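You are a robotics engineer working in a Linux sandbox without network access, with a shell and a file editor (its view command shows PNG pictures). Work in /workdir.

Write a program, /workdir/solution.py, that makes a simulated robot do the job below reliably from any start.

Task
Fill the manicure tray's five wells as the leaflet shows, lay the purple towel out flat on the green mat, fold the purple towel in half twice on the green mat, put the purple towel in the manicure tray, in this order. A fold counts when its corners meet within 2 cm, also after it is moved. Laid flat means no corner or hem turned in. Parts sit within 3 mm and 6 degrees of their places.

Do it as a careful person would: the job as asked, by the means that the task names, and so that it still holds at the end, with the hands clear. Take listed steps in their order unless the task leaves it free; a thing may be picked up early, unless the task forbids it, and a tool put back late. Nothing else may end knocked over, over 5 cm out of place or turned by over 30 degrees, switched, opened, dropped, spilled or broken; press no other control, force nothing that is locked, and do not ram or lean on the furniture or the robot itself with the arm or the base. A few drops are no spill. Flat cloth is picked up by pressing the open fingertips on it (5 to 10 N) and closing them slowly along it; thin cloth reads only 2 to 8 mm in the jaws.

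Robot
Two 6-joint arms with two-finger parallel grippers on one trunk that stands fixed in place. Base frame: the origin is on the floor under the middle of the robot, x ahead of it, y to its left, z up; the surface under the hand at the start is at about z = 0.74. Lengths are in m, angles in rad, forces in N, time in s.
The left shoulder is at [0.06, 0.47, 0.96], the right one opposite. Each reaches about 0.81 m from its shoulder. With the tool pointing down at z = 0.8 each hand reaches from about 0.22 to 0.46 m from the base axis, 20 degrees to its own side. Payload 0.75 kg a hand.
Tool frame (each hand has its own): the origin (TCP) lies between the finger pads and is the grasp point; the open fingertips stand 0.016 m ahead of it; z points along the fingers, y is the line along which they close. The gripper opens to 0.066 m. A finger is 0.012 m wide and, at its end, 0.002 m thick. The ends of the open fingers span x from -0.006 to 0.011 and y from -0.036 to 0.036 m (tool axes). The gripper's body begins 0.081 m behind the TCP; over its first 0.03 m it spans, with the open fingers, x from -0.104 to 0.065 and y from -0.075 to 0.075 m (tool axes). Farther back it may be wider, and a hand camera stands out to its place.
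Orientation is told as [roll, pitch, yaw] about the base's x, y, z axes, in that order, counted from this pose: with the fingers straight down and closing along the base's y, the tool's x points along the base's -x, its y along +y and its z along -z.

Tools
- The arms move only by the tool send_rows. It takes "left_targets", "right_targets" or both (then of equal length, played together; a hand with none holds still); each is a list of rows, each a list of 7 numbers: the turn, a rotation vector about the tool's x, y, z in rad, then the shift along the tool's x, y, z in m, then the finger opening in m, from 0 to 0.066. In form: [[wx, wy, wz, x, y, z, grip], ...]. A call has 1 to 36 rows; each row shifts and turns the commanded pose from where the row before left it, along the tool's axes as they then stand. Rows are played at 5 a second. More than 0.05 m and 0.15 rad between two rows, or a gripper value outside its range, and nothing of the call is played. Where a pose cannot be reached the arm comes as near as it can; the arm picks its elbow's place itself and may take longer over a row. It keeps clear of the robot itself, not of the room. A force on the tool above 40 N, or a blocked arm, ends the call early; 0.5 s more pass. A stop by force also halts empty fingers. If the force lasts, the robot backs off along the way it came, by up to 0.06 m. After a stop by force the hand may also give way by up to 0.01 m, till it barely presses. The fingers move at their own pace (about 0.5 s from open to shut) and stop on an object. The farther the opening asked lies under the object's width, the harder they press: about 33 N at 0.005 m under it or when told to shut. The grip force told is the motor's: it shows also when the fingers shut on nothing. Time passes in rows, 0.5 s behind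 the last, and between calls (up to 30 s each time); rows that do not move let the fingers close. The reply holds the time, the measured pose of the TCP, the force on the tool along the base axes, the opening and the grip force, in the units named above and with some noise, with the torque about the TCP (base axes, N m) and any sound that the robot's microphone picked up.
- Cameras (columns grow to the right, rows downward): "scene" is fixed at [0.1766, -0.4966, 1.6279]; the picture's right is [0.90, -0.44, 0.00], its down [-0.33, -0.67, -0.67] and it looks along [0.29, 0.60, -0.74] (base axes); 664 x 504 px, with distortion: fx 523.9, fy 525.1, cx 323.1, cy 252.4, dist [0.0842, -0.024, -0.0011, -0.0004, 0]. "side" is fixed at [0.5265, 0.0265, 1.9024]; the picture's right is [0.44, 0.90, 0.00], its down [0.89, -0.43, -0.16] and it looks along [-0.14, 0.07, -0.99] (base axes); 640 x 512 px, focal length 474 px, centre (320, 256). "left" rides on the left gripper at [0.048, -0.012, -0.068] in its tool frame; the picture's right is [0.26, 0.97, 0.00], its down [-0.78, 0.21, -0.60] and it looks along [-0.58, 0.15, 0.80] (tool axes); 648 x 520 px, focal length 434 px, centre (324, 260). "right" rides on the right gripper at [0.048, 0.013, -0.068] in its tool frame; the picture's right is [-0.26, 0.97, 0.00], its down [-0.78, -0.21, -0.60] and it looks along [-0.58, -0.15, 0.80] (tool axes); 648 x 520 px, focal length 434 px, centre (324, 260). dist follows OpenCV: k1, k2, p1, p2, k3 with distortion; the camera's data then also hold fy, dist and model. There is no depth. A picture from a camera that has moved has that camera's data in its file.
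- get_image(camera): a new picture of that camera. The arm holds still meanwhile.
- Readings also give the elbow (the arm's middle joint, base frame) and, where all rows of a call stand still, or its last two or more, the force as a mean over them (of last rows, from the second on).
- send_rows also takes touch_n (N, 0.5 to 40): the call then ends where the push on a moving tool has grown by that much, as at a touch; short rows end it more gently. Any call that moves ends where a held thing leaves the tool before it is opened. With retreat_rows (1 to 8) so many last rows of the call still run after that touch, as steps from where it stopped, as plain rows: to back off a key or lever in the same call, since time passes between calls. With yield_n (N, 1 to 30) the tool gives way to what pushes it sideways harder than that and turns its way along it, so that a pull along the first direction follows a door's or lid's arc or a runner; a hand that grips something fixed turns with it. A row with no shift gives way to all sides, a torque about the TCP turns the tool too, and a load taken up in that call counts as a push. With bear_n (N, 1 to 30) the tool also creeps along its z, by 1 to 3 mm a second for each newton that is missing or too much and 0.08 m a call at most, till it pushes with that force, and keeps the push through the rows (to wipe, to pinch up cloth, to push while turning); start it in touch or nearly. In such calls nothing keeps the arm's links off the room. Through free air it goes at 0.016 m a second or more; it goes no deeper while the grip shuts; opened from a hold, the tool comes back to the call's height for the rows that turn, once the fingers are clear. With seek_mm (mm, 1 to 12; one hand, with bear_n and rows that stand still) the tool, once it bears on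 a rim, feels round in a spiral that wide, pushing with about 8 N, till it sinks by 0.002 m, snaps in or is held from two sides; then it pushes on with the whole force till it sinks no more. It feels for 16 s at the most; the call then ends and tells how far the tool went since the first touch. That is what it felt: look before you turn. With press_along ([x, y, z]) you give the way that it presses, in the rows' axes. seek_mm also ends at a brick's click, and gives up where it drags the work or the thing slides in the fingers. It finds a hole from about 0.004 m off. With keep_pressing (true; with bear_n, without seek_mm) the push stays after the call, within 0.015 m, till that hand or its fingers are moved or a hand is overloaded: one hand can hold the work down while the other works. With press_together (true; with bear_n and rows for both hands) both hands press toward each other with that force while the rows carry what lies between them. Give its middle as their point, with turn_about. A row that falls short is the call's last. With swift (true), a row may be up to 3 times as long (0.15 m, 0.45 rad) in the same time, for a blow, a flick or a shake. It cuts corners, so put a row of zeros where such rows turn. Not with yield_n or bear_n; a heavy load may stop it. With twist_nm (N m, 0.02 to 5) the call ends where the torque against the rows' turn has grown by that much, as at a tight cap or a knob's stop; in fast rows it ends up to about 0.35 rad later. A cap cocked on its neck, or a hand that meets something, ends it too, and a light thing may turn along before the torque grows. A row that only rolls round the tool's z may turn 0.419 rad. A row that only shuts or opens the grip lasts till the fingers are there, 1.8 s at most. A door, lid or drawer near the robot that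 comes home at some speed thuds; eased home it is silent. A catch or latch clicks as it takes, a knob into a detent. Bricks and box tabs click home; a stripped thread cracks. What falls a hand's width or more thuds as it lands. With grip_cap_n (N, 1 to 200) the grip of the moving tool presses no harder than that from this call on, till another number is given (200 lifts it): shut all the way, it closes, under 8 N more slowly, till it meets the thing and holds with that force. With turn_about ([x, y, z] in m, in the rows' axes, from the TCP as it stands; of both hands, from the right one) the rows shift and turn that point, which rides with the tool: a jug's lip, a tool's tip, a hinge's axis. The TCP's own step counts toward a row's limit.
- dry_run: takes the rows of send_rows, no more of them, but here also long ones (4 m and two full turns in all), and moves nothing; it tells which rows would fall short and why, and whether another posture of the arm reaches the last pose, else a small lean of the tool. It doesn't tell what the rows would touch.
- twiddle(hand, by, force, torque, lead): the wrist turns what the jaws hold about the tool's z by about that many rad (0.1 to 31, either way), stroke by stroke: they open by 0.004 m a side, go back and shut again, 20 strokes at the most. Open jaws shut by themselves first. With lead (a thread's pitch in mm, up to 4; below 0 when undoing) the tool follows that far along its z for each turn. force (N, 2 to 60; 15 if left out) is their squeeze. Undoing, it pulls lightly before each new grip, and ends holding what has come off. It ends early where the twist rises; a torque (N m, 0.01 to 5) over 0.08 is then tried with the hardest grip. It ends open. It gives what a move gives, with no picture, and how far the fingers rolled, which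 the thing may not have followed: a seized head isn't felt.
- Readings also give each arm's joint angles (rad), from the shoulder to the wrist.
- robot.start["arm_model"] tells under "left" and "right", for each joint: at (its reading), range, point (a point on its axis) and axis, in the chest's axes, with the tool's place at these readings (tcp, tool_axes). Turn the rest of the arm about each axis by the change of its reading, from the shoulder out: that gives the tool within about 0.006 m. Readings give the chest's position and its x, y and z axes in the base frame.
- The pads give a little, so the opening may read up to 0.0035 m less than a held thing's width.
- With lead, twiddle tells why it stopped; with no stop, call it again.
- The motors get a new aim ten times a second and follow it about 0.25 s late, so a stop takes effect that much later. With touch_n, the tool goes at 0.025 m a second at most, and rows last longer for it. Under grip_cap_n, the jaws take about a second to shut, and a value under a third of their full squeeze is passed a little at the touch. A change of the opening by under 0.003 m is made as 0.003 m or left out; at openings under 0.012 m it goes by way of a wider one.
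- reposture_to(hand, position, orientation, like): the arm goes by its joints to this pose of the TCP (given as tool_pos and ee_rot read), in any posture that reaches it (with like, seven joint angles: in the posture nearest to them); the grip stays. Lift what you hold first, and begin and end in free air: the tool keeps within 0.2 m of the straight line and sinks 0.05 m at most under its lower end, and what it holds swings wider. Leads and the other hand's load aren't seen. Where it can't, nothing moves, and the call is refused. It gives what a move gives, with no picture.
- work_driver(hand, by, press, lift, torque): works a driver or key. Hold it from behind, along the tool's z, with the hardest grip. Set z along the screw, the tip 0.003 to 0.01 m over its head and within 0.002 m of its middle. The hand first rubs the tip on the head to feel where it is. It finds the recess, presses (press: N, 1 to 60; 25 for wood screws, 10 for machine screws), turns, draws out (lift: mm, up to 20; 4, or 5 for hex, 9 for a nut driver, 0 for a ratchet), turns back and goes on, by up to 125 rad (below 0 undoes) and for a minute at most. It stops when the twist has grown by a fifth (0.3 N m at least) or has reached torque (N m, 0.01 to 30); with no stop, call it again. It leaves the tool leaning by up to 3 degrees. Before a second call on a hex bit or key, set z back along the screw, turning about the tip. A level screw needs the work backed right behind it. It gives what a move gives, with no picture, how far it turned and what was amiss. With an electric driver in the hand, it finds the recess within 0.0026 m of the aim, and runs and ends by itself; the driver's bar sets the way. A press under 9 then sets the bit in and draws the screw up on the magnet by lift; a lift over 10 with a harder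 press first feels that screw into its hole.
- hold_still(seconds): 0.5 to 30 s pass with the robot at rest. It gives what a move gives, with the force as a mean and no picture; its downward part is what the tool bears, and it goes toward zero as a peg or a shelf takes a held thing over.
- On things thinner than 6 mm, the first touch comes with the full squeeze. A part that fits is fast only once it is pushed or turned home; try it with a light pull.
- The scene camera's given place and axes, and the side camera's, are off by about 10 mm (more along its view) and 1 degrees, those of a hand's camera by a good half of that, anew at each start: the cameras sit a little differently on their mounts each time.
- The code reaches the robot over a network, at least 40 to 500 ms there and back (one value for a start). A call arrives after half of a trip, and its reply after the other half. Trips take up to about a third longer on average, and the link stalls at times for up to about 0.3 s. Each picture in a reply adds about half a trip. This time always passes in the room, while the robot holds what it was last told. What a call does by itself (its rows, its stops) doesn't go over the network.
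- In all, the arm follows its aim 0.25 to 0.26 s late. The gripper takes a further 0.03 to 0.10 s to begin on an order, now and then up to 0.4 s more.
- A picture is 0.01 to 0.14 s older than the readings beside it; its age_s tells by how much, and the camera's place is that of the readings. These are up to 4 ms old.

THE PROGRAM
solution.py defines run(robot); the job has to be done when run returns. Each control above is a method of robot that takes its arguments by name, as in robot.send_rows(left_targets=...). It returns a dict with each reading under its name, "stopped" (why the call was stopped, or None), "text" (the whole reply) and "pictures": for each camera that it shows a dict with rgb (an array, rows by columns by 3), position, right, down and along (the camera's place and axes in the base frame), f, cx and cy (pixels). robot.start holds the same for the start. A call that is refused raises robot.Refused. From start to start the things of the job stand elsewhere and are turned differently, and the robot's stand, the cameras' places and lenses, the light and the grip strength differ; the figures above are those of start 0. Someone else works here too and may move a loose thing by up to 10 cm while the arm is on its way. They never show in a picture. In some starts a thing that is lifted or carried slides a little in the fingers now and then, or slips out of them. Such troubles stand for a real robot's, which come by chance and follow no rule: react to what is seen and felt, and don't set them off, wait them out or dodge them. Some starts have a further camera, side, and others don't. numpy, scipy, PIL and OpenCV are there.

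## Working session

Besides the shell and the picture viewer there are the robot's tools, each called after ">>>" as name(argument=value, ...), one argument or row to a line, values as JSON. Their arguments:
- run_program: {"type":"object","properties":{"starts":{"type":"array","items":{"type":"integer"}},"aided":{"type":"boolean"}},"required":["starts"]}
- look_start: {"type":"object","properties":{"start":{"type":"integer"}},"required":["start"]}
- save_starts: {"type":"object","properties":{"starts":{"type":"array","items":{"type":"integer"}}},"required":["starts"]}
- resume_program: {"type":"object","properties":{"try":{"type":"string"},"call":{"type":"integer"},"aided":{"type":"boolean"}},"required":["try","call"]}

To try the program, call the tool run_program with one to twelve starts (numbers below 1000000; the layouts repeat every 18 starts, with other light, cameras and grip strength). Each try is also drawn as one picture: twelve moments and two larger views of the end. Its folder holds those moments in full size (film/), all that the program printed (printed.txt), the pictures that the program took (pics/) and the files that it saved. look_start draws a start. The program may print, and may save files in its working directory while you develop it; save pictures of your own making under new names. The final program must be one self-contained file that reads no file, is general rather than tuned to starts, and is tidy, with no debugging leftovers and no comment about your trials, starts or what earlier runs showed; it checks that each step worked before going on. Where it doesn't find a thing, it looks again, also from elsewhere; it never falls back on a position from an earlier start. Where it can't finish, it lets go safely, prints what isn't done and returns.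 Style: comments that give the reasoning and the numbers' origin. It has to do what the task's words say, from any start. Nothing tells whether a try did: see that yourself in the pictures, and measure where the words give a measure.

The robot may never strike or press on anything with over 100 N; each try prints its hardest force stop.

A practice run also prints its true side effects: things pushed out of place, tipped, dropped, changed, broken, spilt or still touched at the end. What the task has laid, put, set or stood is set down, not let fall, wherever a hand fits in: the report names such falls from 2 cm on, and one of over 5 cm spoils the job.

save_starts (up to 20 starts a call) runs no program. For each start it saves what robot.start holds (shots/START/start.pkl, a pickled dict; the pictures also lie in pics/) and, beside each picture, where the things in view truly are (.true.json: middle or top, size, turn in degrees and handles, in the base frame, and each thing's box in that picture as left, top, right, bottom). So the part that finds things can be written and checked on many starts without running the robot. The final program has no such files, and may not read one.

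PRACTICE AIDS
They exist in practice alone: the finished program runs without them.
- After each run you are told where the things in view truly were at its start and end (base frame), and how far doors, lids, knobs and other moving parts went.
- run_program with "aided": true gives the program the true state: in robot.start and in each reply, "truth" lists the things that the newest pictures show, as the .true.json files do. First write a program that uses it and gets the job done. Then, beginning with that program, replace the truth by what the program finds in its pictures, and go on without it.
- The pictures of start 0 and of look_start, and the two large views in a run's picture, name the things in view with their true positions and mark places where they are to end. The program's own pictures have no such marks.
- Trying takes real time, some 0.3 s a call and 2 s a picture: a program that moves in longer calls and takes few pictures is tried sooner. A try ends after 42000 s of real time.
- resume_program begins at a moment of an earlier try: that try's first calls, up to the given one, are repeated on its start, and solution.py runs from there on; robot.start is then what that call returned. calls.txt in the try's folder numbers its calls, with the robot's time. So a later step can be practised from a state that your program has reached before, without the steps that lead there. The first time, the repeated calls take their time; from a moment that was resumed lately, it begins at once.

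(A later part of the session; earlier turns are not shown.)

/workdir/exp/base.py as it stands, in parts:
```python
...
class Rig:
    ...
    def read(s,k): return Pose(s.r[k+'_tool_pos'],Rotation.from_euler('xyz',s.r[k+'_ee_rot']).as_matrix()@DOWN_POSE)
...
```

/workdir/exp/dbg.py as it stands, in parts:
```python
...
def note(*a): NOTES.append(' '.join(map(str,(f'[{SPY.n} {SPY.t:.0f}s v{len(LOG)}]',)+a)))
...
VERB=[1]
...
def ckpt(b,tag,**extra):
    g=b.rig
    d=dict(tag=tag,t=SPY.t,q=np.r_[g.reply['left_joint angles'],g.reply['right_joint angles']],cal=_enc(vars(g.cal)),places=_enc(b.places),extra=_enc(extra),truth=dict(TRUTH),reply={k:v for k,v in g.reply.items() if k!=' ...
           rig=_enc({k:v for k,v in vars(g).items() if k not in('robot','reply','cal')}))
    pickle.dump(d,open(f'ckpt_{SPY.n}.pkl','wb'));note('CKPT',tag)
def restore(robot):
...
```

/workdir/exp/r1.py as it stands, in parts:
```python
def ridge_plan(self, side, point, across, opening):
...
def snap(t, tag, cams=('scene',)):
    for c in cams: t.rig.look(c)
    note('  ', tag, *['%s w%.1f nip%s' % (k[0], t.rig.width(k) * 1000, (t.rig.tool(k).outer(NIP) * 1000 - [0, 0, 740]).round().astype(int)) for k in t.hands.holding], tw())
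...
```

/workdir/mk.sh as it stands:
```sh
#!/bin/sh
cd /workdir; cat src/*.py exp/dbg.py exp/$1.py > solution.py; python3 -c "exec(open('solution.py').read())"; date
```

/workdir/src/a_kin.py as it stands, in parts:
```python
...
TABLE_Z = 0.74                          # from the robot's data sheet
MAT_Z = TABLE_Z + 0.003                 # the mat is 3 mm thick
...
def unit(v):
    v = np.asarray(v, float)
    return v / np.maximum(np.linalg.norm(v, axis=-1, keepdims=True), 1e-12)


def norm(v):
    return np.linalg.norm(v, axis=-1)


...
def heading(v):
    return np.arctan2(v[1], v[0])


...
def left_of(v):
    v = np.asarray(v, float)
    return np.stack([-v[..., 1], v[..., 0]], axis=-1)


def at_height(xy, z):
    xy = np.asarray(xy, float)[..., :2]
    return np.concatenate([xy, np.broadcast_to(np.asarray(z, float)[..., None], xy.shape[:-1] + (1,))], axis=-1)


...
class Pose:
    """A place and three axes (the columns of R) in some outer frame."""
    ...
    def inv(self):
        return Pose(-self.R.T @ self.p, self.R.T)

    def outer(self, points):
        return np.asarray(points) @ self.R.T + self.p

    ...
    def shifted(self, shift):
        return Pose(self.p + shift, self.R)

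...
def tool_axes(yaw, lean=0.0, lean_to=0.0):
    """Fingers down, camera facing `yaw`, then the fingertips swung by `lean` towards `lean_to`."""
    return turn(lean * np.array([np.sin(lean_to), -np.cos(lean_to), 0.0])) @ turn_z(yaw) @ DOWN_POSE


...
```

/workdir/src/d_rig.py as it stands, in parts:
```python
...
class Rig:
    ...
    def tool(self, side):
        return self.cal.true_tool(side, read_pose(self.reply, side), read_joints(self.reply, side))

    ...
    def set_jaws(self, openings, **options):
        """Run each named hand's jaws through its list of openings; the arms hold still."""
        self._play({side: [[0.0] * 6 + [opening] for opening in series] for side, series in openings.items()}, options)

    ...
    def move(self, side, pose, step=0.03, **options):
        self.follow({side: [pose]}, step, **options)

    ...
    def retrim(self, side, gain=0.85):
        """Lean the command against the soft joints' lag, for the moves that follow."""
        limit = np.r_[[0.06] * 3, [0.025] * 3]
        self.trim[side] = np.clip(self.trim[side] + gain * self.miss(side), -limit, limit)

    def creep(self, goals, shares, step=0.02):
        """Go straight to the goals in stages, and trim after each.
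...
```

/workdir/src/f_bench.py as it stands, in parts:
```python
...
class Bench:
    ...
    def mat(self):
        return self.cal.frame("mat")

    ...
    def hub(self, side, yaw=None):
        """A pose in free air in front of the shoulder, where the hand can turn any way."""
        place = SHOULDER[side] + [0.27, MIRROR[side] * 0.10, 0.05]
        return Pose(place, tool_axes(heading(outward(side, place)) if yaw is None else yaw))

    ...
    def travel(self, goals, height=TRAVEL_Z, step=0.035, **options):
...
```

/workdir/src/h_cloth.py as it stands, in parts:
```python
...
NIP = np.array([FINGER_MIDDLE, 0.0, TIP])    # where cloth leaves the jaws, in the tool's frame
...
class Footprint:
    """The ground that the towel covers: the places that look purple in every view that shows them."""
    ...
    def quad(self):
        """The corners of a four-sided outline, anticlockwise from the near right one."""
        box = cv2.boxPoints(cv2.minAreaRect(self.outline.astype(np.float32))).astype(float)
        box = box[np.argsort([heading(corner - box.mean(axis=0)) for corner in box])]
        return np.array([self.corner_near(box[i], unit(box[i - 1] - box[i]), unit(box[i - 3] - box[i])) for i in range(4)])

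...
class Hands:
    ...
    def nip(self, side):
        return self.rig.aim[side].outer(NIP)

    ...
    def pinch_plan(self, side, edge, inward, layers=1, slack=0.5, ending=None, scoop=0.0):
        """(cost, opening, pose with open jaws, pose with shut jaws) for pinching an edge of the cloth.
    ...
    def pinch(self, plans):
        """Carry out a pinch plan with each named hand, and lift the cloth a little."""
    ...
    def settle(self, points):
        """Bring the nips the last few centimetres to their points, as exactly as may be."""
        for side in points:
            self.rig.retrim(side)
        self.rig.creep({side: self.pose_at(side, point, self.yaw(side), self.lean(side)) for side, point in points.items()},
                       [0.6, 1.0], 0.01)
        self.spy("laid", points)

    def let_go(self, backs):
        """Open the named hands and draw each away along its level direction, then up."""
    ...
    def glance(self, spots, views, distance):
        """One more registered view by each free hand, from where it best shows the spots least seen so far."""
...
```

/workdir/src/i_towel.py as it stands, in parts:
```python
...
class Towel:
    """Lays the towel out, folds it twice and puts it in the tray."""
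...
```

View /workdir/v/m.png

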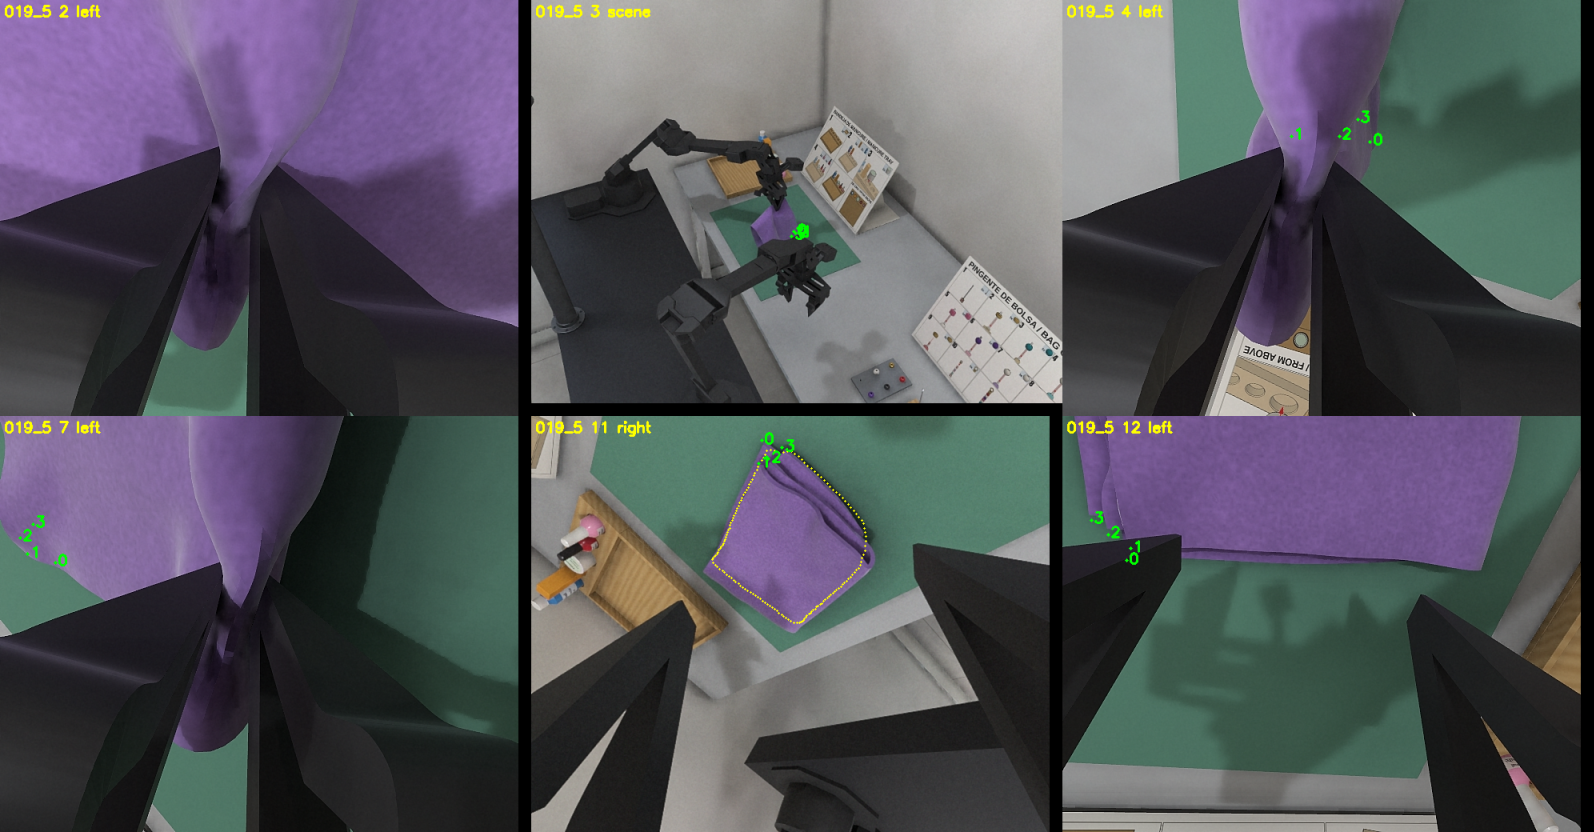

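```bash
cd /workdir && cat >> exp/r1.py <<'EOF'
def rel(tag, q=None):
    C=np.array(TRUTH['purple towel']['own_corners'])*1000
    a=np.array([0,1.]) if q is None else unit(q[2]+q[3]-q[0]-q[1])
    D=(C[:,:2]-C[:,:2].mean(0))@np.array([-left_of(a),a]).T
    note('RESULT',tag,'spread %.0f'%cdist(D,D).max(),*[np.r_[d,c[2]-740].round().astype(int) for d,c in zip(D,C)],'turn %.0f'%(np.degrees(heading(a))-90))
def lay(t, x, lean=0.7, zend=0.025, side='left', drop=0.19, drag=0.05):
    hands = t.hands
    y1 = t.bench.mat.p[1] + 0.15
    def carry(stops, lean, **o):
        hands.carry({side: [at_height([x, y1 - y], MAT_Z + z) for y, z in stops]}, {side: np.pi / 2}, {side: np.array([0, -lean])}, **o)
    carry([(0.1, 0.16), (0.19 + drag, 0.225)], 0.0, step=0.018, rest=2)
    t.rig.retrim(side)
    snap(t, 'hung', ('left',))
    carry([(0.19 + drag, drop), (0.16, drop - 0.05)], 0.2, step=0.012)
    carry([(0.08, 0.085), (0.0, zend)], lean, step=0.012)
    hands.let_go({side: np.array([0, 1.0])})
    v = hands.glance(np.array([x, y1 - 0.07]) + [[-.08, -.11], [.08, -.11], [.08, .11], [-.08, .11]], [], 0.3)
    q = Footprint(v, MAT_Z + 0.02).quad()
    rel('lay', q); note('quad',*(q*1000))
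    return q
def fold2(t, corners, delta=0.0, share=0.5, opening=0.064, side='left', **k):
    nr, fr, fl, nl = corners
    along = unit(nl + fl - nr - fr)
    p = (nr + nl) / 2 * (1 - share) + (fr + fl) / 2 * share + delta * along
    t.hands.pinch({side: t.hands.ridge_plan(side, p, along, opening)})
    return lay(t, p[0], **k)
def regrip(t, corners, lean=0.7, depth=0.03, side='left', opening=0.055):
    nr, fr, fl, nl = corners
    along = unit(nl + fl - nr - fr); rig = t.rig
    p = at_height((nl + fl) / 2 - depth * along, MAT_Z + 0.002 + opening / 2 * np.sin(lean))
    yaw = heading(along) - np.pi / 2
    R = tool_axes(yaw, lean, heading(-along)); tool = Pose(p - R @ NIP, R)
    t.bench.travel({side: tool.shifted(at_height(0.06 * along, 0.07)), 'right': t.bench.hub('right')}, TABLE_Z + 0.16, grips={side: opening})
    rig.creep({side: tool.shifted(at_height(0.03 * along, 0.02))}, [0.6, 1.0])
    rig.creep({side: tool}, [0.6, 1.0], 0.01)
    rig.set_jaws({side: [0.04, 0.025, 0.012, 0.0, 0.0]}, grip_cap_n=200)
    t.hands.holding[side] = -np.pi / 2
    snap(t, 'regrip', ('left',))
    rig.trim[side][:] = 0
    rig.move(side, tool.shifted(at_height(-0.01 * along, 0.045)), 0.012)
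EOF
cat > exp/e10.py <<'EOF'
exec(open('/workdir/exp/r1.py').read())
SPYPICS=[]
@spied
def run(robot):
    VERB.clear()
    b,tag,ex=restore(robot);t=Towel(b)
    q=ex['q']
    q=fold2(t,q,delta=-0.013);ckpt(b,'f3',q=q)
    for lean in (.7,.7,.3):
        regrip(t,q);q=lay(t,.42,lean)
EOF
./mk.sh e10
```

```text
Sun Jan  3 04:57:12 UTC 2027
```

>>> resume_program(
  try="016_start5",
  call=403,
  aided=true,
)

```text
start 5: the program ran to its end; ended at 776 s after 73 calls; force stops 0; side effects: none; picture: runs/020_start5/film.png
truly, at the start (base frame, m): manicure tray middle [0.559, 0.52, 0.751], turned -3.0 degrees; red polish bottle middle [0.359, 0.629, 0.775], turned 39.0 degrees; remover bottle middle [0.343, 0.471, 0.789], turned -26.0 degrees; cuticle cream jar middle [0.32, 0.401, 0.76], turned 110.0 degrees; pink polish bottle middle [0.371, -0.231, 0.775], turned -52.0 degrees; nail buffer block middle [0.407, -0.166, 0.785], turned -103.0 degrees; purple towel middle [0.572, -0.206, 0.761], its own corners [[0.533, -0.09, 0.76], [0.516, -0.24, 0.743], [0.626, -0.323, 0.743], [0.591, -0.155, 0.783]], 26% lying open; green mat top [0.511, 0.12, 0.743], turned 90.0 degrees; manicure tray top [0.528, 0.521, 0.746], turned 87.0 degrees
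truly, at the end (base frame, m): manicure tray middle [0.557, 0.519, 0.751], turned -2.0 degrees; red polish bottle middle [0.658, 0.458, 0.783], turned -94.0 degrees; remover bottle middle [0.665, 0.614, 0.797], turned -93.0 degrees; cuticle cream jar middle [0.661, 0.512, 0.768], turned -13.0 degrees; pink polish bottle middle [0.656, 0.411, 0.783], turned -93.0 degrees; nail buffer block middle [0.663, 0.565, 0.793], turned -90.0 degrees; purple towel middle [0.422, 0.209, 0.757], its own corners [[0.487, 0.147, 0.746], [0.503, 0.148, 0.765], [0.476, 0.111, 0.764], [0.48, 0.134, 0.746]], 25% lying open; green mat top [0.511, 0.12, 0.743], turned 90.0 degrees; manicure tray top [0.526, 0.521, 0.746], turned 88.0 degrees
[73 776s v17] end real 563 cpu 6 MB 184
```

```bash
cd /workdir && grep -v footprint runs/020_start5/notes.txt | cut -c1-200; n=$(grep -o ' v[0-9]*\] end' runs/020_start5/notes.txt | tr -dc 0-9); C=1 python3 show.py 4 0.6 020_5 1:$n
```

```text
[0 0s v0] restored f2 629.7 629.9 0.0020000000000000018
[7 645s v2]    down l w62.7 nip[422  40   8] miss[ -3   3 -14] 
[8 648s v2]    shut l w8.7 nip[425  38   8] miss[ -5   5 -14] 
[9 650s v2]    up l w8.5 nip[414  49  22] miss[ 4 -5 25] 
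[11 654s v3]    hung l w8.4 nip[418  31 217] 501,72,36 493,14,59 477,36,34 496,57,29 open 0.07 top 243
[14 662s v3]    open l w26.2 nip[417 268  36] miss[ 2  1 -8] 
[19 671s v5] RESULT lay spread 69 [ 9 31  8] [  3 -17  26] [-14 -35   6] [ 1 21  5] turn -11
[19 671s v5] quad [330.8 117.8] [455.   82.6] [497.8 282. ] [359.2 296.8]
[19 671s v5] CKPT f3
[26 684s v6]    regrip l w8.8 nip[420 259  20] 498,151,8 483,108,28 464,92,6 488,143,6 open 0.24 top 42
[29 690s v7]    hung l w8.6 nip[419  31 217] 485,67,23 514,21,83 494,29,49 492,52,27 open 0.08 top 244
[32 698s v7]    open l w26.5 nip[419 267  35] miss[ 1  2 -7] 
[37 707s v9] RESULT lay spread 49 [ 3 20  7] [10 -4 32] [-11 -27  12] [-3 10  5] turn -0
[37 707s v9] quad [351.3 116.4] [494.  107.3] [494.2 298.8] [353.6 293.4]
[44 719s v10]    regrip l w8.8 nip[426 265  24] 500,155,7 505,132,33 486,108,12 494,145,6 open 0.24 top 50
[47 725s v11]    hung l w8.6 nip[418  30 218] 494,54,25 509,11,90 492,25,52 496,43,27 open 0.08 top 247
[50 733s v11]    open l w26.5 nip[420 268  34] miss[ 0  1 -6] 
[55 741s v13] RESULT lay spread 44 [ 2 16  7] [10  5 31] [-10 -26  19] [-2  5  6] turn -2
[55 741s v13] quad [344.7 122.7] [480.8 104.3] [490.6 297.4] [350.  294.6]
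[62 753s v14]    regrip l w8.8 nip[420 266  22] 495,148,7 502,137,31 481,107,19 491,138,6 open 0.24 top 50
[65 759s v15]    hung l w8.6 nip[418  30 218] 473,52,17 508,21,94 483,28,51 476,42,18 open 0.08 top 249
[68 768s v15]    open l w26.6 nip[418 267  36] miss[ 2  2 -8] 
[73 776s v17] RESULT lay spread 46 [-1 12  6] [15 15 25] [ -8 -25  24] [-6 -2  6] turn -6
[73 776s v17] quad [337.9 131. ] [470.2 110.9] [493.  301.8] [353.5 303.8]
[73 776s v17] end real 563 cpu 6 MB 184
```

View /workdir/v/m.png

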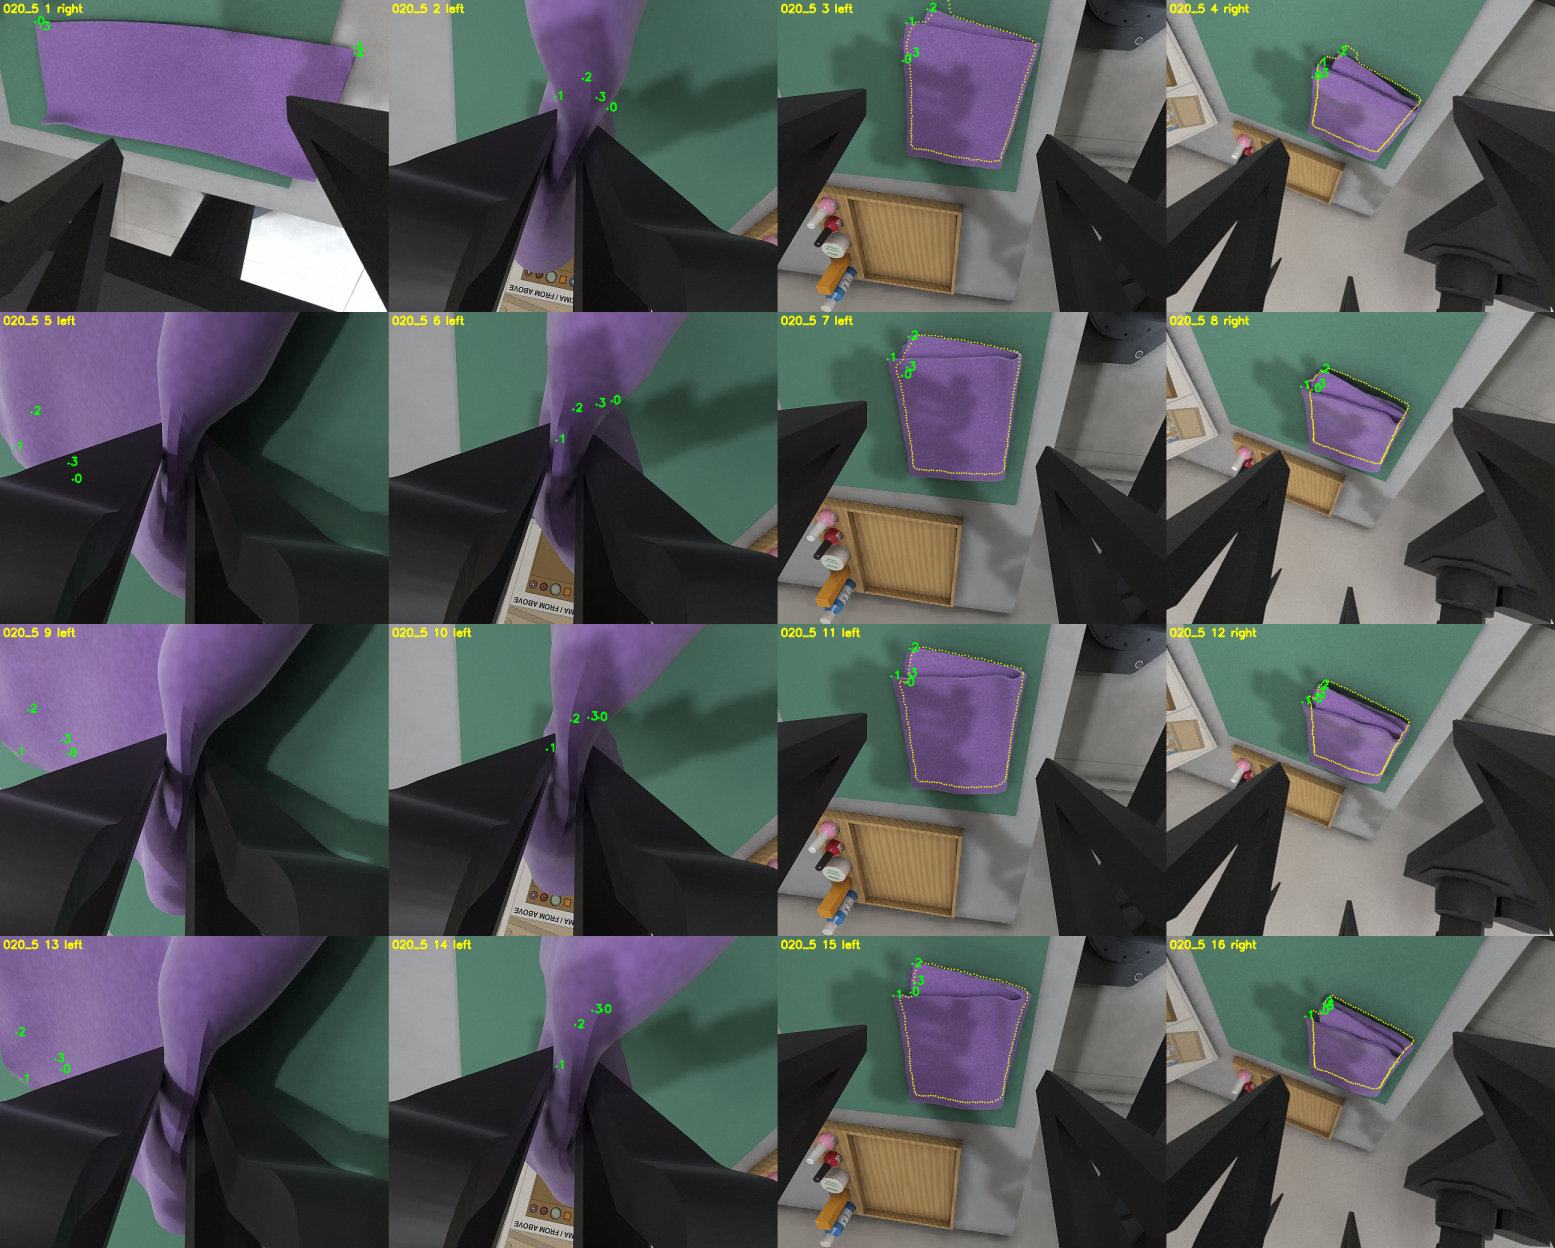

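```bash
cd /workdir && cat >> exp/r1.py <<'EOF'
def truthc(t):
    W=t.bench.mat@Pose(at_height(TRUTH['green matT']['top'],.74),np.eye(3)).inv()
    return W.outer(np.array(TRUTH['purple towel']['own_corners']))
def look_packet(t, c, tag):
    v = t.hands.glance(np.array(c) + [[-.08, -.11], [.08, -.11], [.08, .11], [-.08, .11]], [], 0.3)
    q = Footprint(v, MAT_Z + 0.02).quad()
    rel(tag, q); note('quad',*(q*1000))
    return q
def fold2z(t, corners, share=0.52, short=0.022, lean=0.3):
    hands, side = t.hands, "left"
    nr, fr, fl, nl = corners
    along = unit(nl + fl - nr - fr)
    start = nl + share * (fl - nl)
    hands.pinch({side: hands.pinch_plan(side, start, -along, 2, slack=0.15)})
    x, y0, L = start[0], t.bench.mat.p[1] + 0.2, 0.375
    def carry(stops, lean=0.0, **o):
        hands.carry({side: [at_height([x, y0 + y], MAT_Z + z) for y, z in stops]}, {side: -np.pi / 2}, {side: np.array([0, -lean])}, **o)
    carry([(start[1] - y0 - 0.03, 0.15), (-0.03, 0.3), (0, L + 0.04)], step=0.02, rest=3)
    t.rig.retrim(side)
    snap(t, 'hung', ('scene', 'left'))
    carry([(0, L + 0.015)], step=0.012); t.rig.retrim(side)
    carry([(-0.05, L - 0.015), (-0.11, L - 0.05), (-0.17, L - 0.1), (-0.23, L - 0.17)], step=0.012)
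    snap(t, 'half', ('scene',))
    C = truthc(t); C = C[np.argsort(C[:, 2])[:2], :2].mean(axis=0)
    x, y0 = C[0] - norm(fl - start), C[1] - short
    carry([(-0.13, 0.155), (-0.07, 0.11), (-0.025, 0.06)], lean, step=0.012)
    snap(t, 'near', ('left',))
    C = truthc(t); C = C[np.argsort(C[:, 2])[:2], :2].mean(axis=0)
    x, y0 = C[0] - norm(fl - start), C[1] - short
    hands.settle({side: at_height([x, y0], MAT_Z + 0.022)})
    hands.let_go({side: np.array([0, 0.3])})
    return look_packet(t, [x, y0 - 0.08], 'fold2')
EOF
cat > exp/e10.py <<'EOF'
exec(open('/workdir/exp/r1.py').read())
SPYPICS=['up','laid']
@spied
def run(robot):
    VERB.clear()
    b,tag,ex=restore(robot);t=Towel(b)
    q=ex['q']
    q=fold2z(t,q);ckpt(b,'f3',q=q)
EOF
./mk.sh e10; cat > last.sh <<'EOF'
#!/bin/sh
# last.sh cols scale first : notes and pictures of the newest run
cd /workdir; d=$(ls runs | tail -1); grep -v "footprint\|!! send_rows None" runs/$d/notes.txt | cut -c1-200; n=$(grep -o ' v[0-9]*\] end' runs/$d/notes.txt | tr -dc 0-9); C=1 python3 show.py $1 $2 $(echo $d | sed s/start//) $3:$n
EOF
chmod +x last.sh
```

```text
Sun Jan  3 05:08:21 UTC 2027
```

>>> resume_program(
  try="016_start5",
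  call=403,
  aided=true,
)

```text
start 5: the program ran to its end; ended at 680 s after 27 calls; force stops 0; side effects: none; picture: runs/021_start5/film.png
truly, at the start (base frame, m): manicure tray middle [0.559, 0.52, 0.751], turned -3.0 degrees; red polish bottle middle [0.359, 0.629, 0.775], turned 39.0 degrees; remover bottle middle [0.343, 0.471, 0.789], turned -26.0 degrees; cuticle cream jar middle [0.32, 0.401, 0.76], turned 110.0 degrees; pink polish bottle middle [0.371, -0.231, 0.775], turned -52.0 degrees; nail buffer block middle [0.407, -0.166, 0.785], turned -103.0 degrees; purple towel middle [0.572, -0.206, 0.761], its own corners [[0.533, -0.09, 0.76], [0.516, -0.24, 0.743], [0.626, -0.323, 0.743], [0.591, -0.155, 0.783]], 26% lying open; green mat top [0.511, 0.12, 0.743], turned 90.0 degrees; manicure tray top [0.528, 0.521, 0.746], turned 87.0 degrees
truly, at the end (base frame, m): manicure tray middle [0.557, 0.519, 0.751], turned -2.0 degrees; red polish bottle middle [0.658, 0.458, 0.783], turned -94.0 degrees; remover bottle middle [0.665, 0.614, 0.797], turned -93.0 degrees; cuticle cream jar middle [0.661, 0.512, 0.768], turned -13.0 degrees; pink polish bottle middle [0.656, 0.411, 0.783], turned -93.0 degrees; nail buffer block middle [0.663, 0.565, 0.793], turned -90.0 degrees; purple towel middle [0.433, 0.203, 0.756], its own corners [[0.491, 0.303, 0.77], [0.499, 0.292, 0.746], [0.486, 0.316, 0.754], [0.465, 0.294, 0.757]], 26% lying open; green mat top [0.511, 0.12, 0.743], turned 90.0 degrees; manicure tray top [0.526, 0.521, 0.746], turned 88.0 degrees
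[27 680s v10] end real 133 cpu 3 MB 178
```

```bash
cd /workdir && ./last.sh 4 0.6 2
```

```text
[0 0s v0] restored f2 629.7 629.9 0.0020000000000000018
[7 646s v2]    down l w44.4 nip[425 237   5] miss[-2  2 -7] 
[8 649s v2]    shut l w10.0 nip[429 220   7] miss[ -6  -3 -10] 
[10 651s v3]    up l w8.9 nip[415 222  32] miss[ 7 -4 15] 474,247,55 496,-136,11 491,-141,3 461,250,15 open 0.48 top 62
[13 656s v5]    hung l w8.8 nip[422 317 413] 483,339,426 490,301,41 489,325,27 449,358,390 open 0.06 top 435
[16 664s v6]    half l w8.8 nip[418  96 209] 479,117,223 499,291,6 486,315,14 447,135,183 open 0.27 top 231
[18 668s v7]    near l w8.8 nip[421 259  71] 476,290,72 499,291,6 486,315,14 453,283,33 open 0.26 top 91
[21 671s v8]    laid l w8.8 nip[427 280  26] miss[-1  0 -1] 483,305,28 499,292,6 486,316,14 459,290,16 open 0.26 top 47
[22 672s v8]    open l w26.8 nip[426 280  25] miss[-1  0  0] 
[27 680s v10] RESULT fold2 spread 34 [ 6  1 30] [ 13 -10   6] [ 2 15 14] [-21  -6  17] turn 3
[27 680s v10] quad [362.3 100.5] [511.8 107.6] [494.9 311.6] [356.  299.3]
[27 680s v10] CKPT f3
[27 680s v10] end real 133 cpu 3 MB 178
```

View /workdir/v/m.png

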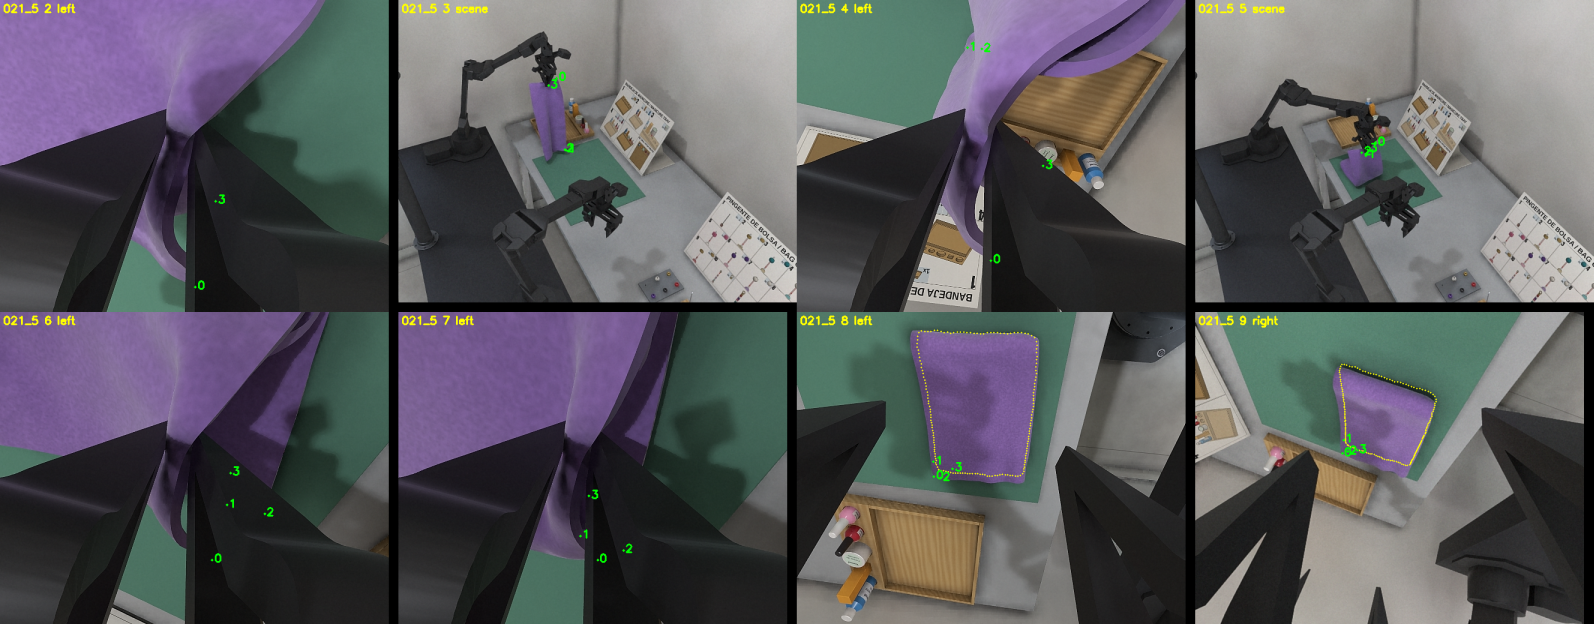

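```bash
cd /workdir && cat >> exp/r1.py <<'EOF'
def fold2z(t, corners, short=0.022):
    hands, side = t.hands, "left"
    nr, fr, fl, nl = corners
    along = unit(nl + fl - nr - fr); away = -left_of(along)
    start = fl - 0.02 * along
    hands.pinch({side: hands.pinch_plan(side, start, -away, 2, slack=0.1)})
    x, y0, L = start[0] - 0.06, t.bench.mat.p[1] + 0.2, 0.39
    def carry(stops, lean=0.0, **o):
        hands.carry({side: [at_height([x + dx, y0 + y], MAT_Z + z) for dx, y, z in stops]}, {side: np.pi}, {side: np.array([0, lean])}, **o)
    carry([(0.03, start[1] - y0 - 0.03, 0.15), (0, -0.03, 0.3), (0, 0, L + 0.04)], 0.7, step=0.02, rest=3)
    t.rig.retrim(side)
    snap(t, 'hung', ('scene', 'left'))
    carry([(0, 0, L + 0.015)], .7, step=0.012); t.rig.retrim(side)
    carry([(0, -0.05, L - 0.025), (0.01, -0.11, L - 0.065), (0.025, -0.17, L - 0.115), (0.04, -0.22, L - 0.18)], .3, step=0.012)
    snap(t, 'half', ('scene',))
    C = truthc(t); C = C[np.argsort(C[:, 2])[:2], :2].mean(axis=0)
    x, y0 = C[0] - short, C[1] - 0.02
    carry([(-.02, -0.13, 0.155), (-.03, -0.07, 0.11), (-0.02, -0.02, 0.06)], step=0.012)
    snap(t, 'near', ('left',))
    C = truthc(t); C = C[np.argsort(C[:, 2])[:2], :2].mean(axis=0)
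    x, y0 = C[0] - short, C[1] - 0.02
    hands.settle({side: at_height([x, y0], MAT_Z + 0.022)})
    hands.let_go({side: np.array([0.3, 0])})
    return look_packet(t, [x - .05, y0 - 0.08], 'fold2')
def fold2o(t, corners, short=0.024):
    hands, side = t.hands, "left"
    nr, fr, fl, nl = corners
    along = unit(nl + fl - nr - fr); away = -left_of(along)
    start = fl - 0.025 * away
    hands.pinch({side: hands.pinch_plan(side, start, -along, 2, slack=0.1)})
    x, y0 = start
    def carry(stops, lean=0.0, **o):
        hands.carry({side: [at_height([x + dx, y0 + y], MAT_Z + z) for dx, y, z in stops]}, {side: -np.pi / 2}, {side: np.array([0, lean])}, **o)
    carry([(-0.01, -0.02, 0.1), (-.03, 0.01, 0.27)], step=0.015)
    snap(t, 'hung', ('scene', 'left'))
    C = truthc(t); C = C[np.argsort(C[:, 2])[:2], :2].mean(axis=0)
    x, y0 = C[0] - 0.025, C[1] + short
    carry([(-.03, 0.13, 0.17), (-.03, 0.06, 0.115), (-0.02, 0.015, 0.06)], 0.5, step=0.012)
    snap(t, 'near', ('scene', 'left',))
    hands.settle({side: at_height([x, y0], MAT_Z + 0.024)})
    hands.let_go({side: np.array([0, -1.0])})
    return look_packet(t, [x - .05, y0 + 0.08], 'fold2')
def restow(t, q, edge='end', aside=0.028):
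    hands, side = t.hands, "left"
    C = truthc(t)[:, :2]; i = np.argmin(norm(q - C.mean(0)))
    a, b = sorted([q[i - 1] - q[i], q[i - 3] - q[i]], key=norm, reverse=edge == 'end')
    a = unit(unit(a) + np.sign(left_of(b) @ a) * unit(left_of(b))); b = np.sign(left_of(a) @ b) * left_of(a)
    p = a * ((C @ a).min() + 0.006) + b * ((C @ b).mean() + aside)
    hands.pinch({side: hands.pinch_plan(side, p, a, 4, slack=0.2)})
    n = hands.nip(side)[:2]; d = q[i - 2] - n; L = norm(d); d = unit(q.mean(0) - n)
    def carry(stops, lean=0.0, **o):
        hands.carry({side: [at_height(n + s * L * d, MAT_Z + z * L) for s, z in stops]}, {side: heading(a)}, {side: lean * a}, **o)
    carry([(0.25, 0.6), (0.6, 1.0), (0.9, 1.3)], step=0.018, rest=3)
    snap(t, 'hung', ('scene', 'left'))
    carry([(0.9, 1.02), (0.65, 0.85), (0.35, 0.6), (0.08, 0.32)], 0.3, step=0.012)
    hands.settle({side: at_height(n - 0.01 * d, MAT_Z + 0.018)})
    hands.let_go({side: -0.3 * a})
    return look_packet(t, q.mean(0), 'stow ' + edge)
EOF
cat > exp/e10.py <<'EOF'
exec(open('/workdir/exp/r1.py').read())
SPYPICS=['laid']
def variant():
    n=int(open('/workdir/variant').read());open('/workdir/variant','w').write(str(n+1));note('variant',n);return n
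@spied
def run(robot):
    VERB.clear()
    b,tag,ex=restore(robot);t=Towel(b)
    q=ex['q'];n=variant()
    q=(fold2o,fold2z)[n](t,q);ckpt(b,'f3',q=q)
    q=restow(t,q)
EOF
echo 0 > variant; ./mk.sh e10
```

```text
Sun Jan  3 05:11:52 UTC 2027
```

>>> resume_program(
  try="016_start5",
  call=403,
  aided=true,
)

```text
start 5: the program ran to its end; ended at 709 s after 44 calls; force stops 0; side effects: none; picture: runs/022_start5/film.png
truly, at the start (base frame, m): manicure tray middle [0.559, 0.52, 0.751], turned -3.0 degrees; red polish bottle middle [0.359, 0.629, 0.775], turned 39.0 degrees; remover bottle middle [0.343, 0.471, 0.789], turned -26.0 degrees; cuticle cream jar middle [0.32, 0.401, 0.76], turned 110.0 degrees; pink polish bottle middle [0.371, -0.231, 0.775], turned -52.0 degrees; nail buffer block middle [0.407, -0.166, 0.785], turned -103.0 degrees; purple towel middle [0.572, -0.206, 0.761], its own corners [[0.533, -0.09, 0.76], [0.516, -0.24, 0.743], [0.626, -0.323, 0.743], [0.591, -0.155, 0.783]], 26% lying open; green mat top [0.511, 0.12, 0.743], turned 90.0 degrees; manicure tray top [0.528, 0.521, 0.746], turned 87.0 degrees
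truly, at the end (base frame, m): manicure tray middle [0.557, 0.519, 0.751], turned -2.0 degrees; red polish bottle middle [0.658, 0.458, 0.783], turned -94.0 degrees; remover bottle middle [0.665, 0.614, 0.797], turned -93.0 degrees; cuticle cream jar middle [0.661, 0.512, 0.768], turned -13.0 degrees; pink polish bottle middle [0.656, 0.411, 0.783], turned -93.0 degrees; nail buffer block middle [0.663, 0.565, 0.793], turned -90.0 degrees; purple towel middle [0.432, 0.145, 0.759], its own corners [[0.53, 0.073, 0.76], [0.524, 0.09, 0.75], [0.518, 0.086, 0.746], [0.53, 0.094, 0.765]], 25% lying open; green mat top [0.511, 0.12, 0.743], turned 90.0 degrees; manicure tray top [0.526, 0.521, 0.746], turned 88.0 degrees
[44 709s v14] end real 255 cpu 4 MB 181
```

```bash
cd /workdir && ./last.sh 4 0.6 2
```

```text
[0 0s v0] restored f2 629.7 629.9 0.0020000000000000018
[2 0s v2] variant 0
[7 646s v2]    down l w44.4 nip[464 239   6] miss[-2  2 -8] 
[8 649s v2]    shut l w9.8 nip[469 222   7] miss[ -6  -3 -11] 
[9 651s v2]    up l w8.1 nip[457 222  30] miss[ 6 -3 17] 
[12 654s v4]    hung l w8.2 nip[431 262 255] 458,274,265 505,68,12 500,62,6 449,270,254 open 0.28 top 276
[15 660s v6]    near l w8.3 nip[453 106  56] 480,111,70 505,67,12 500,62,6 471,112,60 open 0.27 top 71
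[18 663s v7]    laid l w8.2 nip[473  89  26] miss[ 2 -1  1] 497,97,42 504,68,16 500,62,6 490,96,31 open 0.26 top 42
[19 664s v7]    open l w26.3 nip[473  88  24] miss[1 0 3] 
[24 672s v9] RESULT fold2 spread 25 [  3 -10  25] [0 0 8] [-5 -5  6] [ 2 15 27] turn 3
[24 672s v9] quad [366.9  38.4] [500.   48.4] [496.1 261.8] [350. 243.]
[24 672s v9] CKPT f3
[29 682s v9]    down l w59.1 nip[474  76  11] miss[  0   0 -12] 
[30 686s v9]    shut l w11.9 nip[474  91  12] miss[ -1  15 -19] 
[31 688s v9]    up l w10.1 nip[466 111  25] miss[ 6 -4 23] 
[34 692s v11]    hung l w10.0 nip[353 218 231] 394,222,264 385,209,247 373,212,226 389,230,253 open 0.1 top 272
[38 700s v12]    laid l w10.0 nip[480 100  23] miss[-1  0 -2] 518,96,60 511,86,40 501,93,19 515,104,50 open 0.22 top 64
[39 702s v12]    open l w28.0 nip[480  99  23] miss[-1  0 -2] 
[44 709s v14] RESULT stow end spread 21 [  1 -13  20] [ 0  4 10] [-7  2  6] [ 6  7 25] turn 15
[44 709s v14] quad [379.6  45.6] [531.9  73.6] [493.1 229.3] [330.9 226. ]
[44 709s v14] end real 255 cpu 4 MB 181
```

View /workdir/v/m.png

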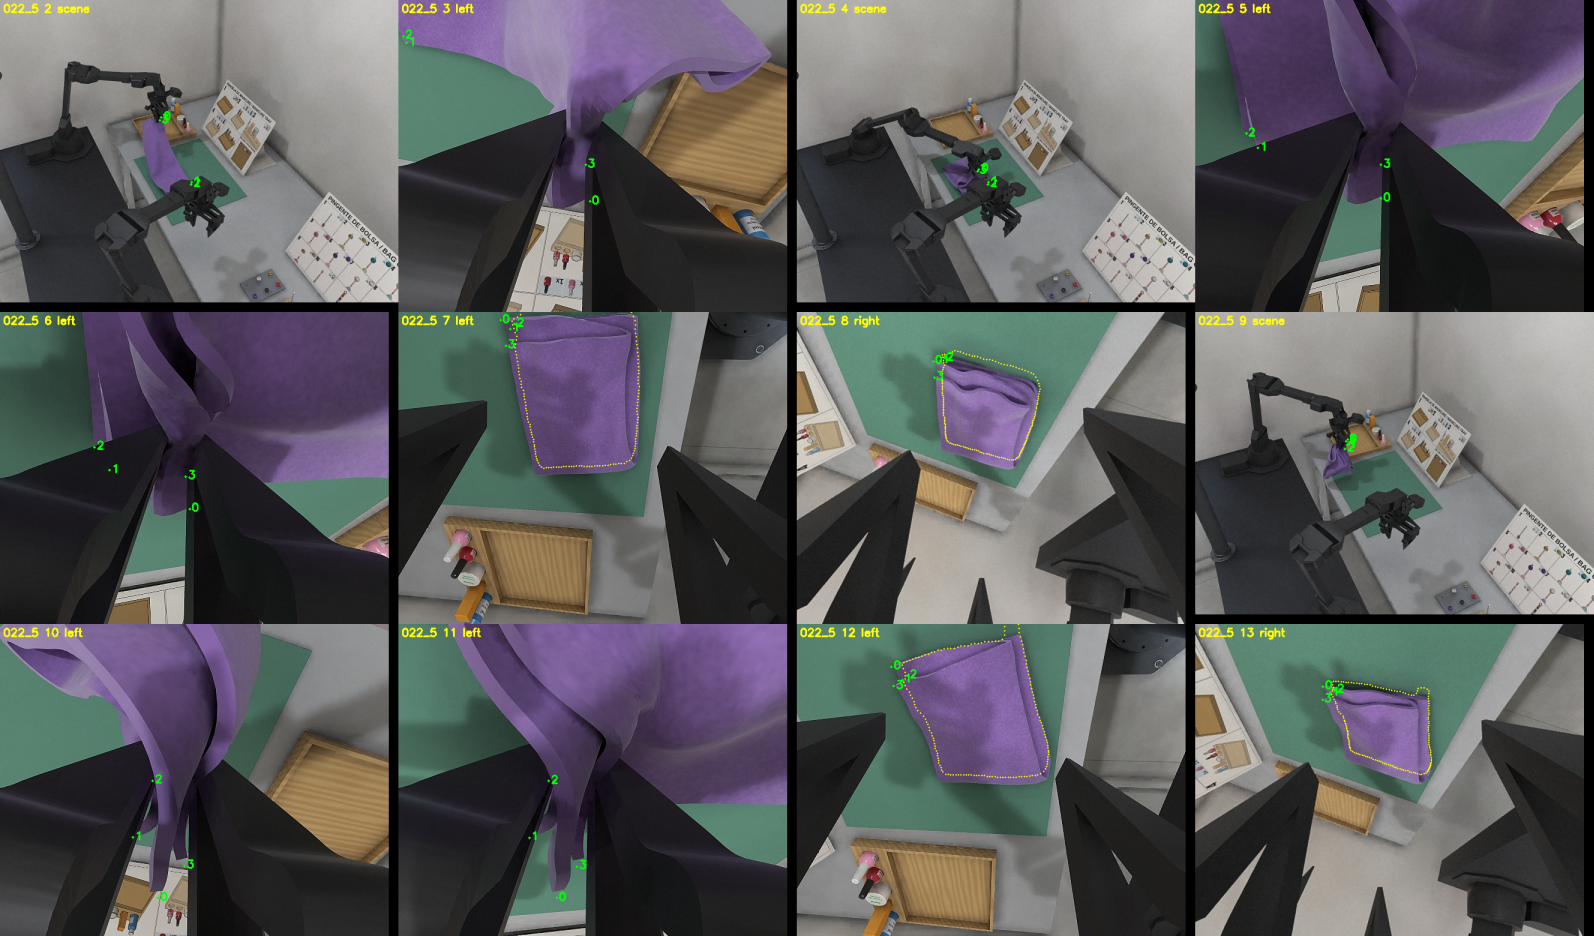

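>>> resume_program(
  try="016_start5",
  call=403,
  aided=true,
)

```text
start 5: the program ran to its end; ended at 719 s after 46 calls; force stops 0; side effects: none; picture: runs/023_start5/film.png
truly, at the start (base frame, m): manicure tray middle [0.559, 0.52, 0.751], turned -3.0 degrees; red polish bottle middle [0.359, 0.629, 0.775], turned 39.0 degrees; remover bottle middle [0.343, 0.471, 0.789], turned -26.0 degrees; cuticle cream jar middle [0.32, 0.401, 0.76], turned 110.0 degrees; pink polish bottle middle [0.371, -0.231, 0.775], turned -52.0 degrees; nail buffer block middle [0.407, -0.166, 0.785], turned -103.0 degrees; purple towel middle [0.572, -0.206, 0.761], its own corners [[0.533, -0.09, 0.76], [0.516, -0.24, 0.743], [0.626, -0.323, 0.743], [0.591, -0.155, 0.783]], 26% lying open; green mat top [0.511, 0.12, 0.743], turned 90.0 degrees; manicure tray top [0.528, 0.521, 0.746], turned 87.0 degrees
truly, at the end (base frame, m): manicure tray middle [0.557, 0.519, 0.751], turned -2.0 degrees; red polish bottle middle [0.658, 0.458, 0.783], turned -94.0 degrees; remover bottle middle [0.665, 0.614, 0.797], turned -93.0 degrees; cuticle cream jar middle [0.661, 0.512, 0.768], turned -13.0 degrees; pink polish bottle middle [0.656, 0.411, 0.783], turned -93.0 degrees; nail buffer block middle [0.663, 0.565, 0.793], turned -90.0 degrees; purple towel middle [0.43, 0.177, 0.764], its own corners [[0.51, 0.274, 0.758], [0.441, 0.241, 0.748], [0.509, 0.284, 0.749], [0.494, 0.276, 0.76]], 22% lying open; green mat top [0.511, 0.12, 0.743], turned 90.0 degrees; manicure tray top [0.526, 0.521, 0.746], turned 88.0 degrees
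[46 719s v14] end real 321 cpu 3 MB 181
```

```bash
cd /workdir && ./last.sh 4 0.6 2
```

```text
[0 0s v0] restored f2 629.7 629.9 0.0020000000000000018
[2 0s v2] variant 1
[7 643s v2]    down l w46.8 nip[476 232   6] miss[-1  1 -9] 
[8 646s v2]    shut l w8.9 nip[466 232   8] miss[-13   2 -12] 
[9 648s v2]    up l w7.0 nip[444 239  28] miss[ 8 -5 19] 
[12 653s v4]    hung l w6.7 nip[433 315 419] 447,326,442 527,313,87 521,323,60 445,331,427 open 0.11 top 446
[15 661s v5]    half l w6.6 nip[463 106 211] 478,125,228 525,255,10 489,288,6 476,123,214 open 0.25 top 229
[17 665s v6]    near l w6.5 nip[458 235  65] 473,257,74 525,255,10 490,288,6 469,251,64 open 0.26 top 82
[20 668s v7]    laid l w6.7 nip[482 249  26] miss[ 1  1 -1] 498,271,36 539,255,10 506,292,7 492,265,26 open 0.25 top 47
[21 670s v7]    open l w24.7 nip[482 249  26] miss[ 1  1 -1] 
[26 678s v9] RESULT fold2 spread 50 [-6  7 31] [ 27 -23  10] [-4 14  6] [-17   2  24] turn 6
[26 678s v9] quad [381.2  71.1] [530.   91.1] [488.8 290.7] [382.8 256.7]
[26 678s v9] CKPT f3
[31 691s v9]    down l w59.6 nip[477 262  10] miss[-3  2 -8] 
[32 695s v9]    shut l w12.5 nip[492 235  14] miss[ -9  -1 -18] 
[33 697s v9]    up l w11.1 nip[474 238  30] miss[ 8 -3 17] 
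[36 701s v11]    hung l w10.7 nip[387  90 245] 414,102,279 476,163,48 409,103,258 402,99,273 open 0.1 top 278
[40 709s v12]    laid l w10.7 nip[486 241  22] miss[ 2  3 -1] 508,264,52 445,237,6 506,257,31 497,257,46 open 0.2 top 53
[41 711s v12]    open l w28.7 nip[486 241  22] miss[ 2  3 -1] 
[46 719s v14] RESULT stow end spread 80 [21  8 18] [-43 -34   8] [18 18  9] [ 4  8 20] turn -8
[46 719s v14] quad [323.7 132.9] [469.3  69.7] [477.6 310.3] [374.6 310.8]
[46 719s v14] end real 321 cpu 3 MB 181
```

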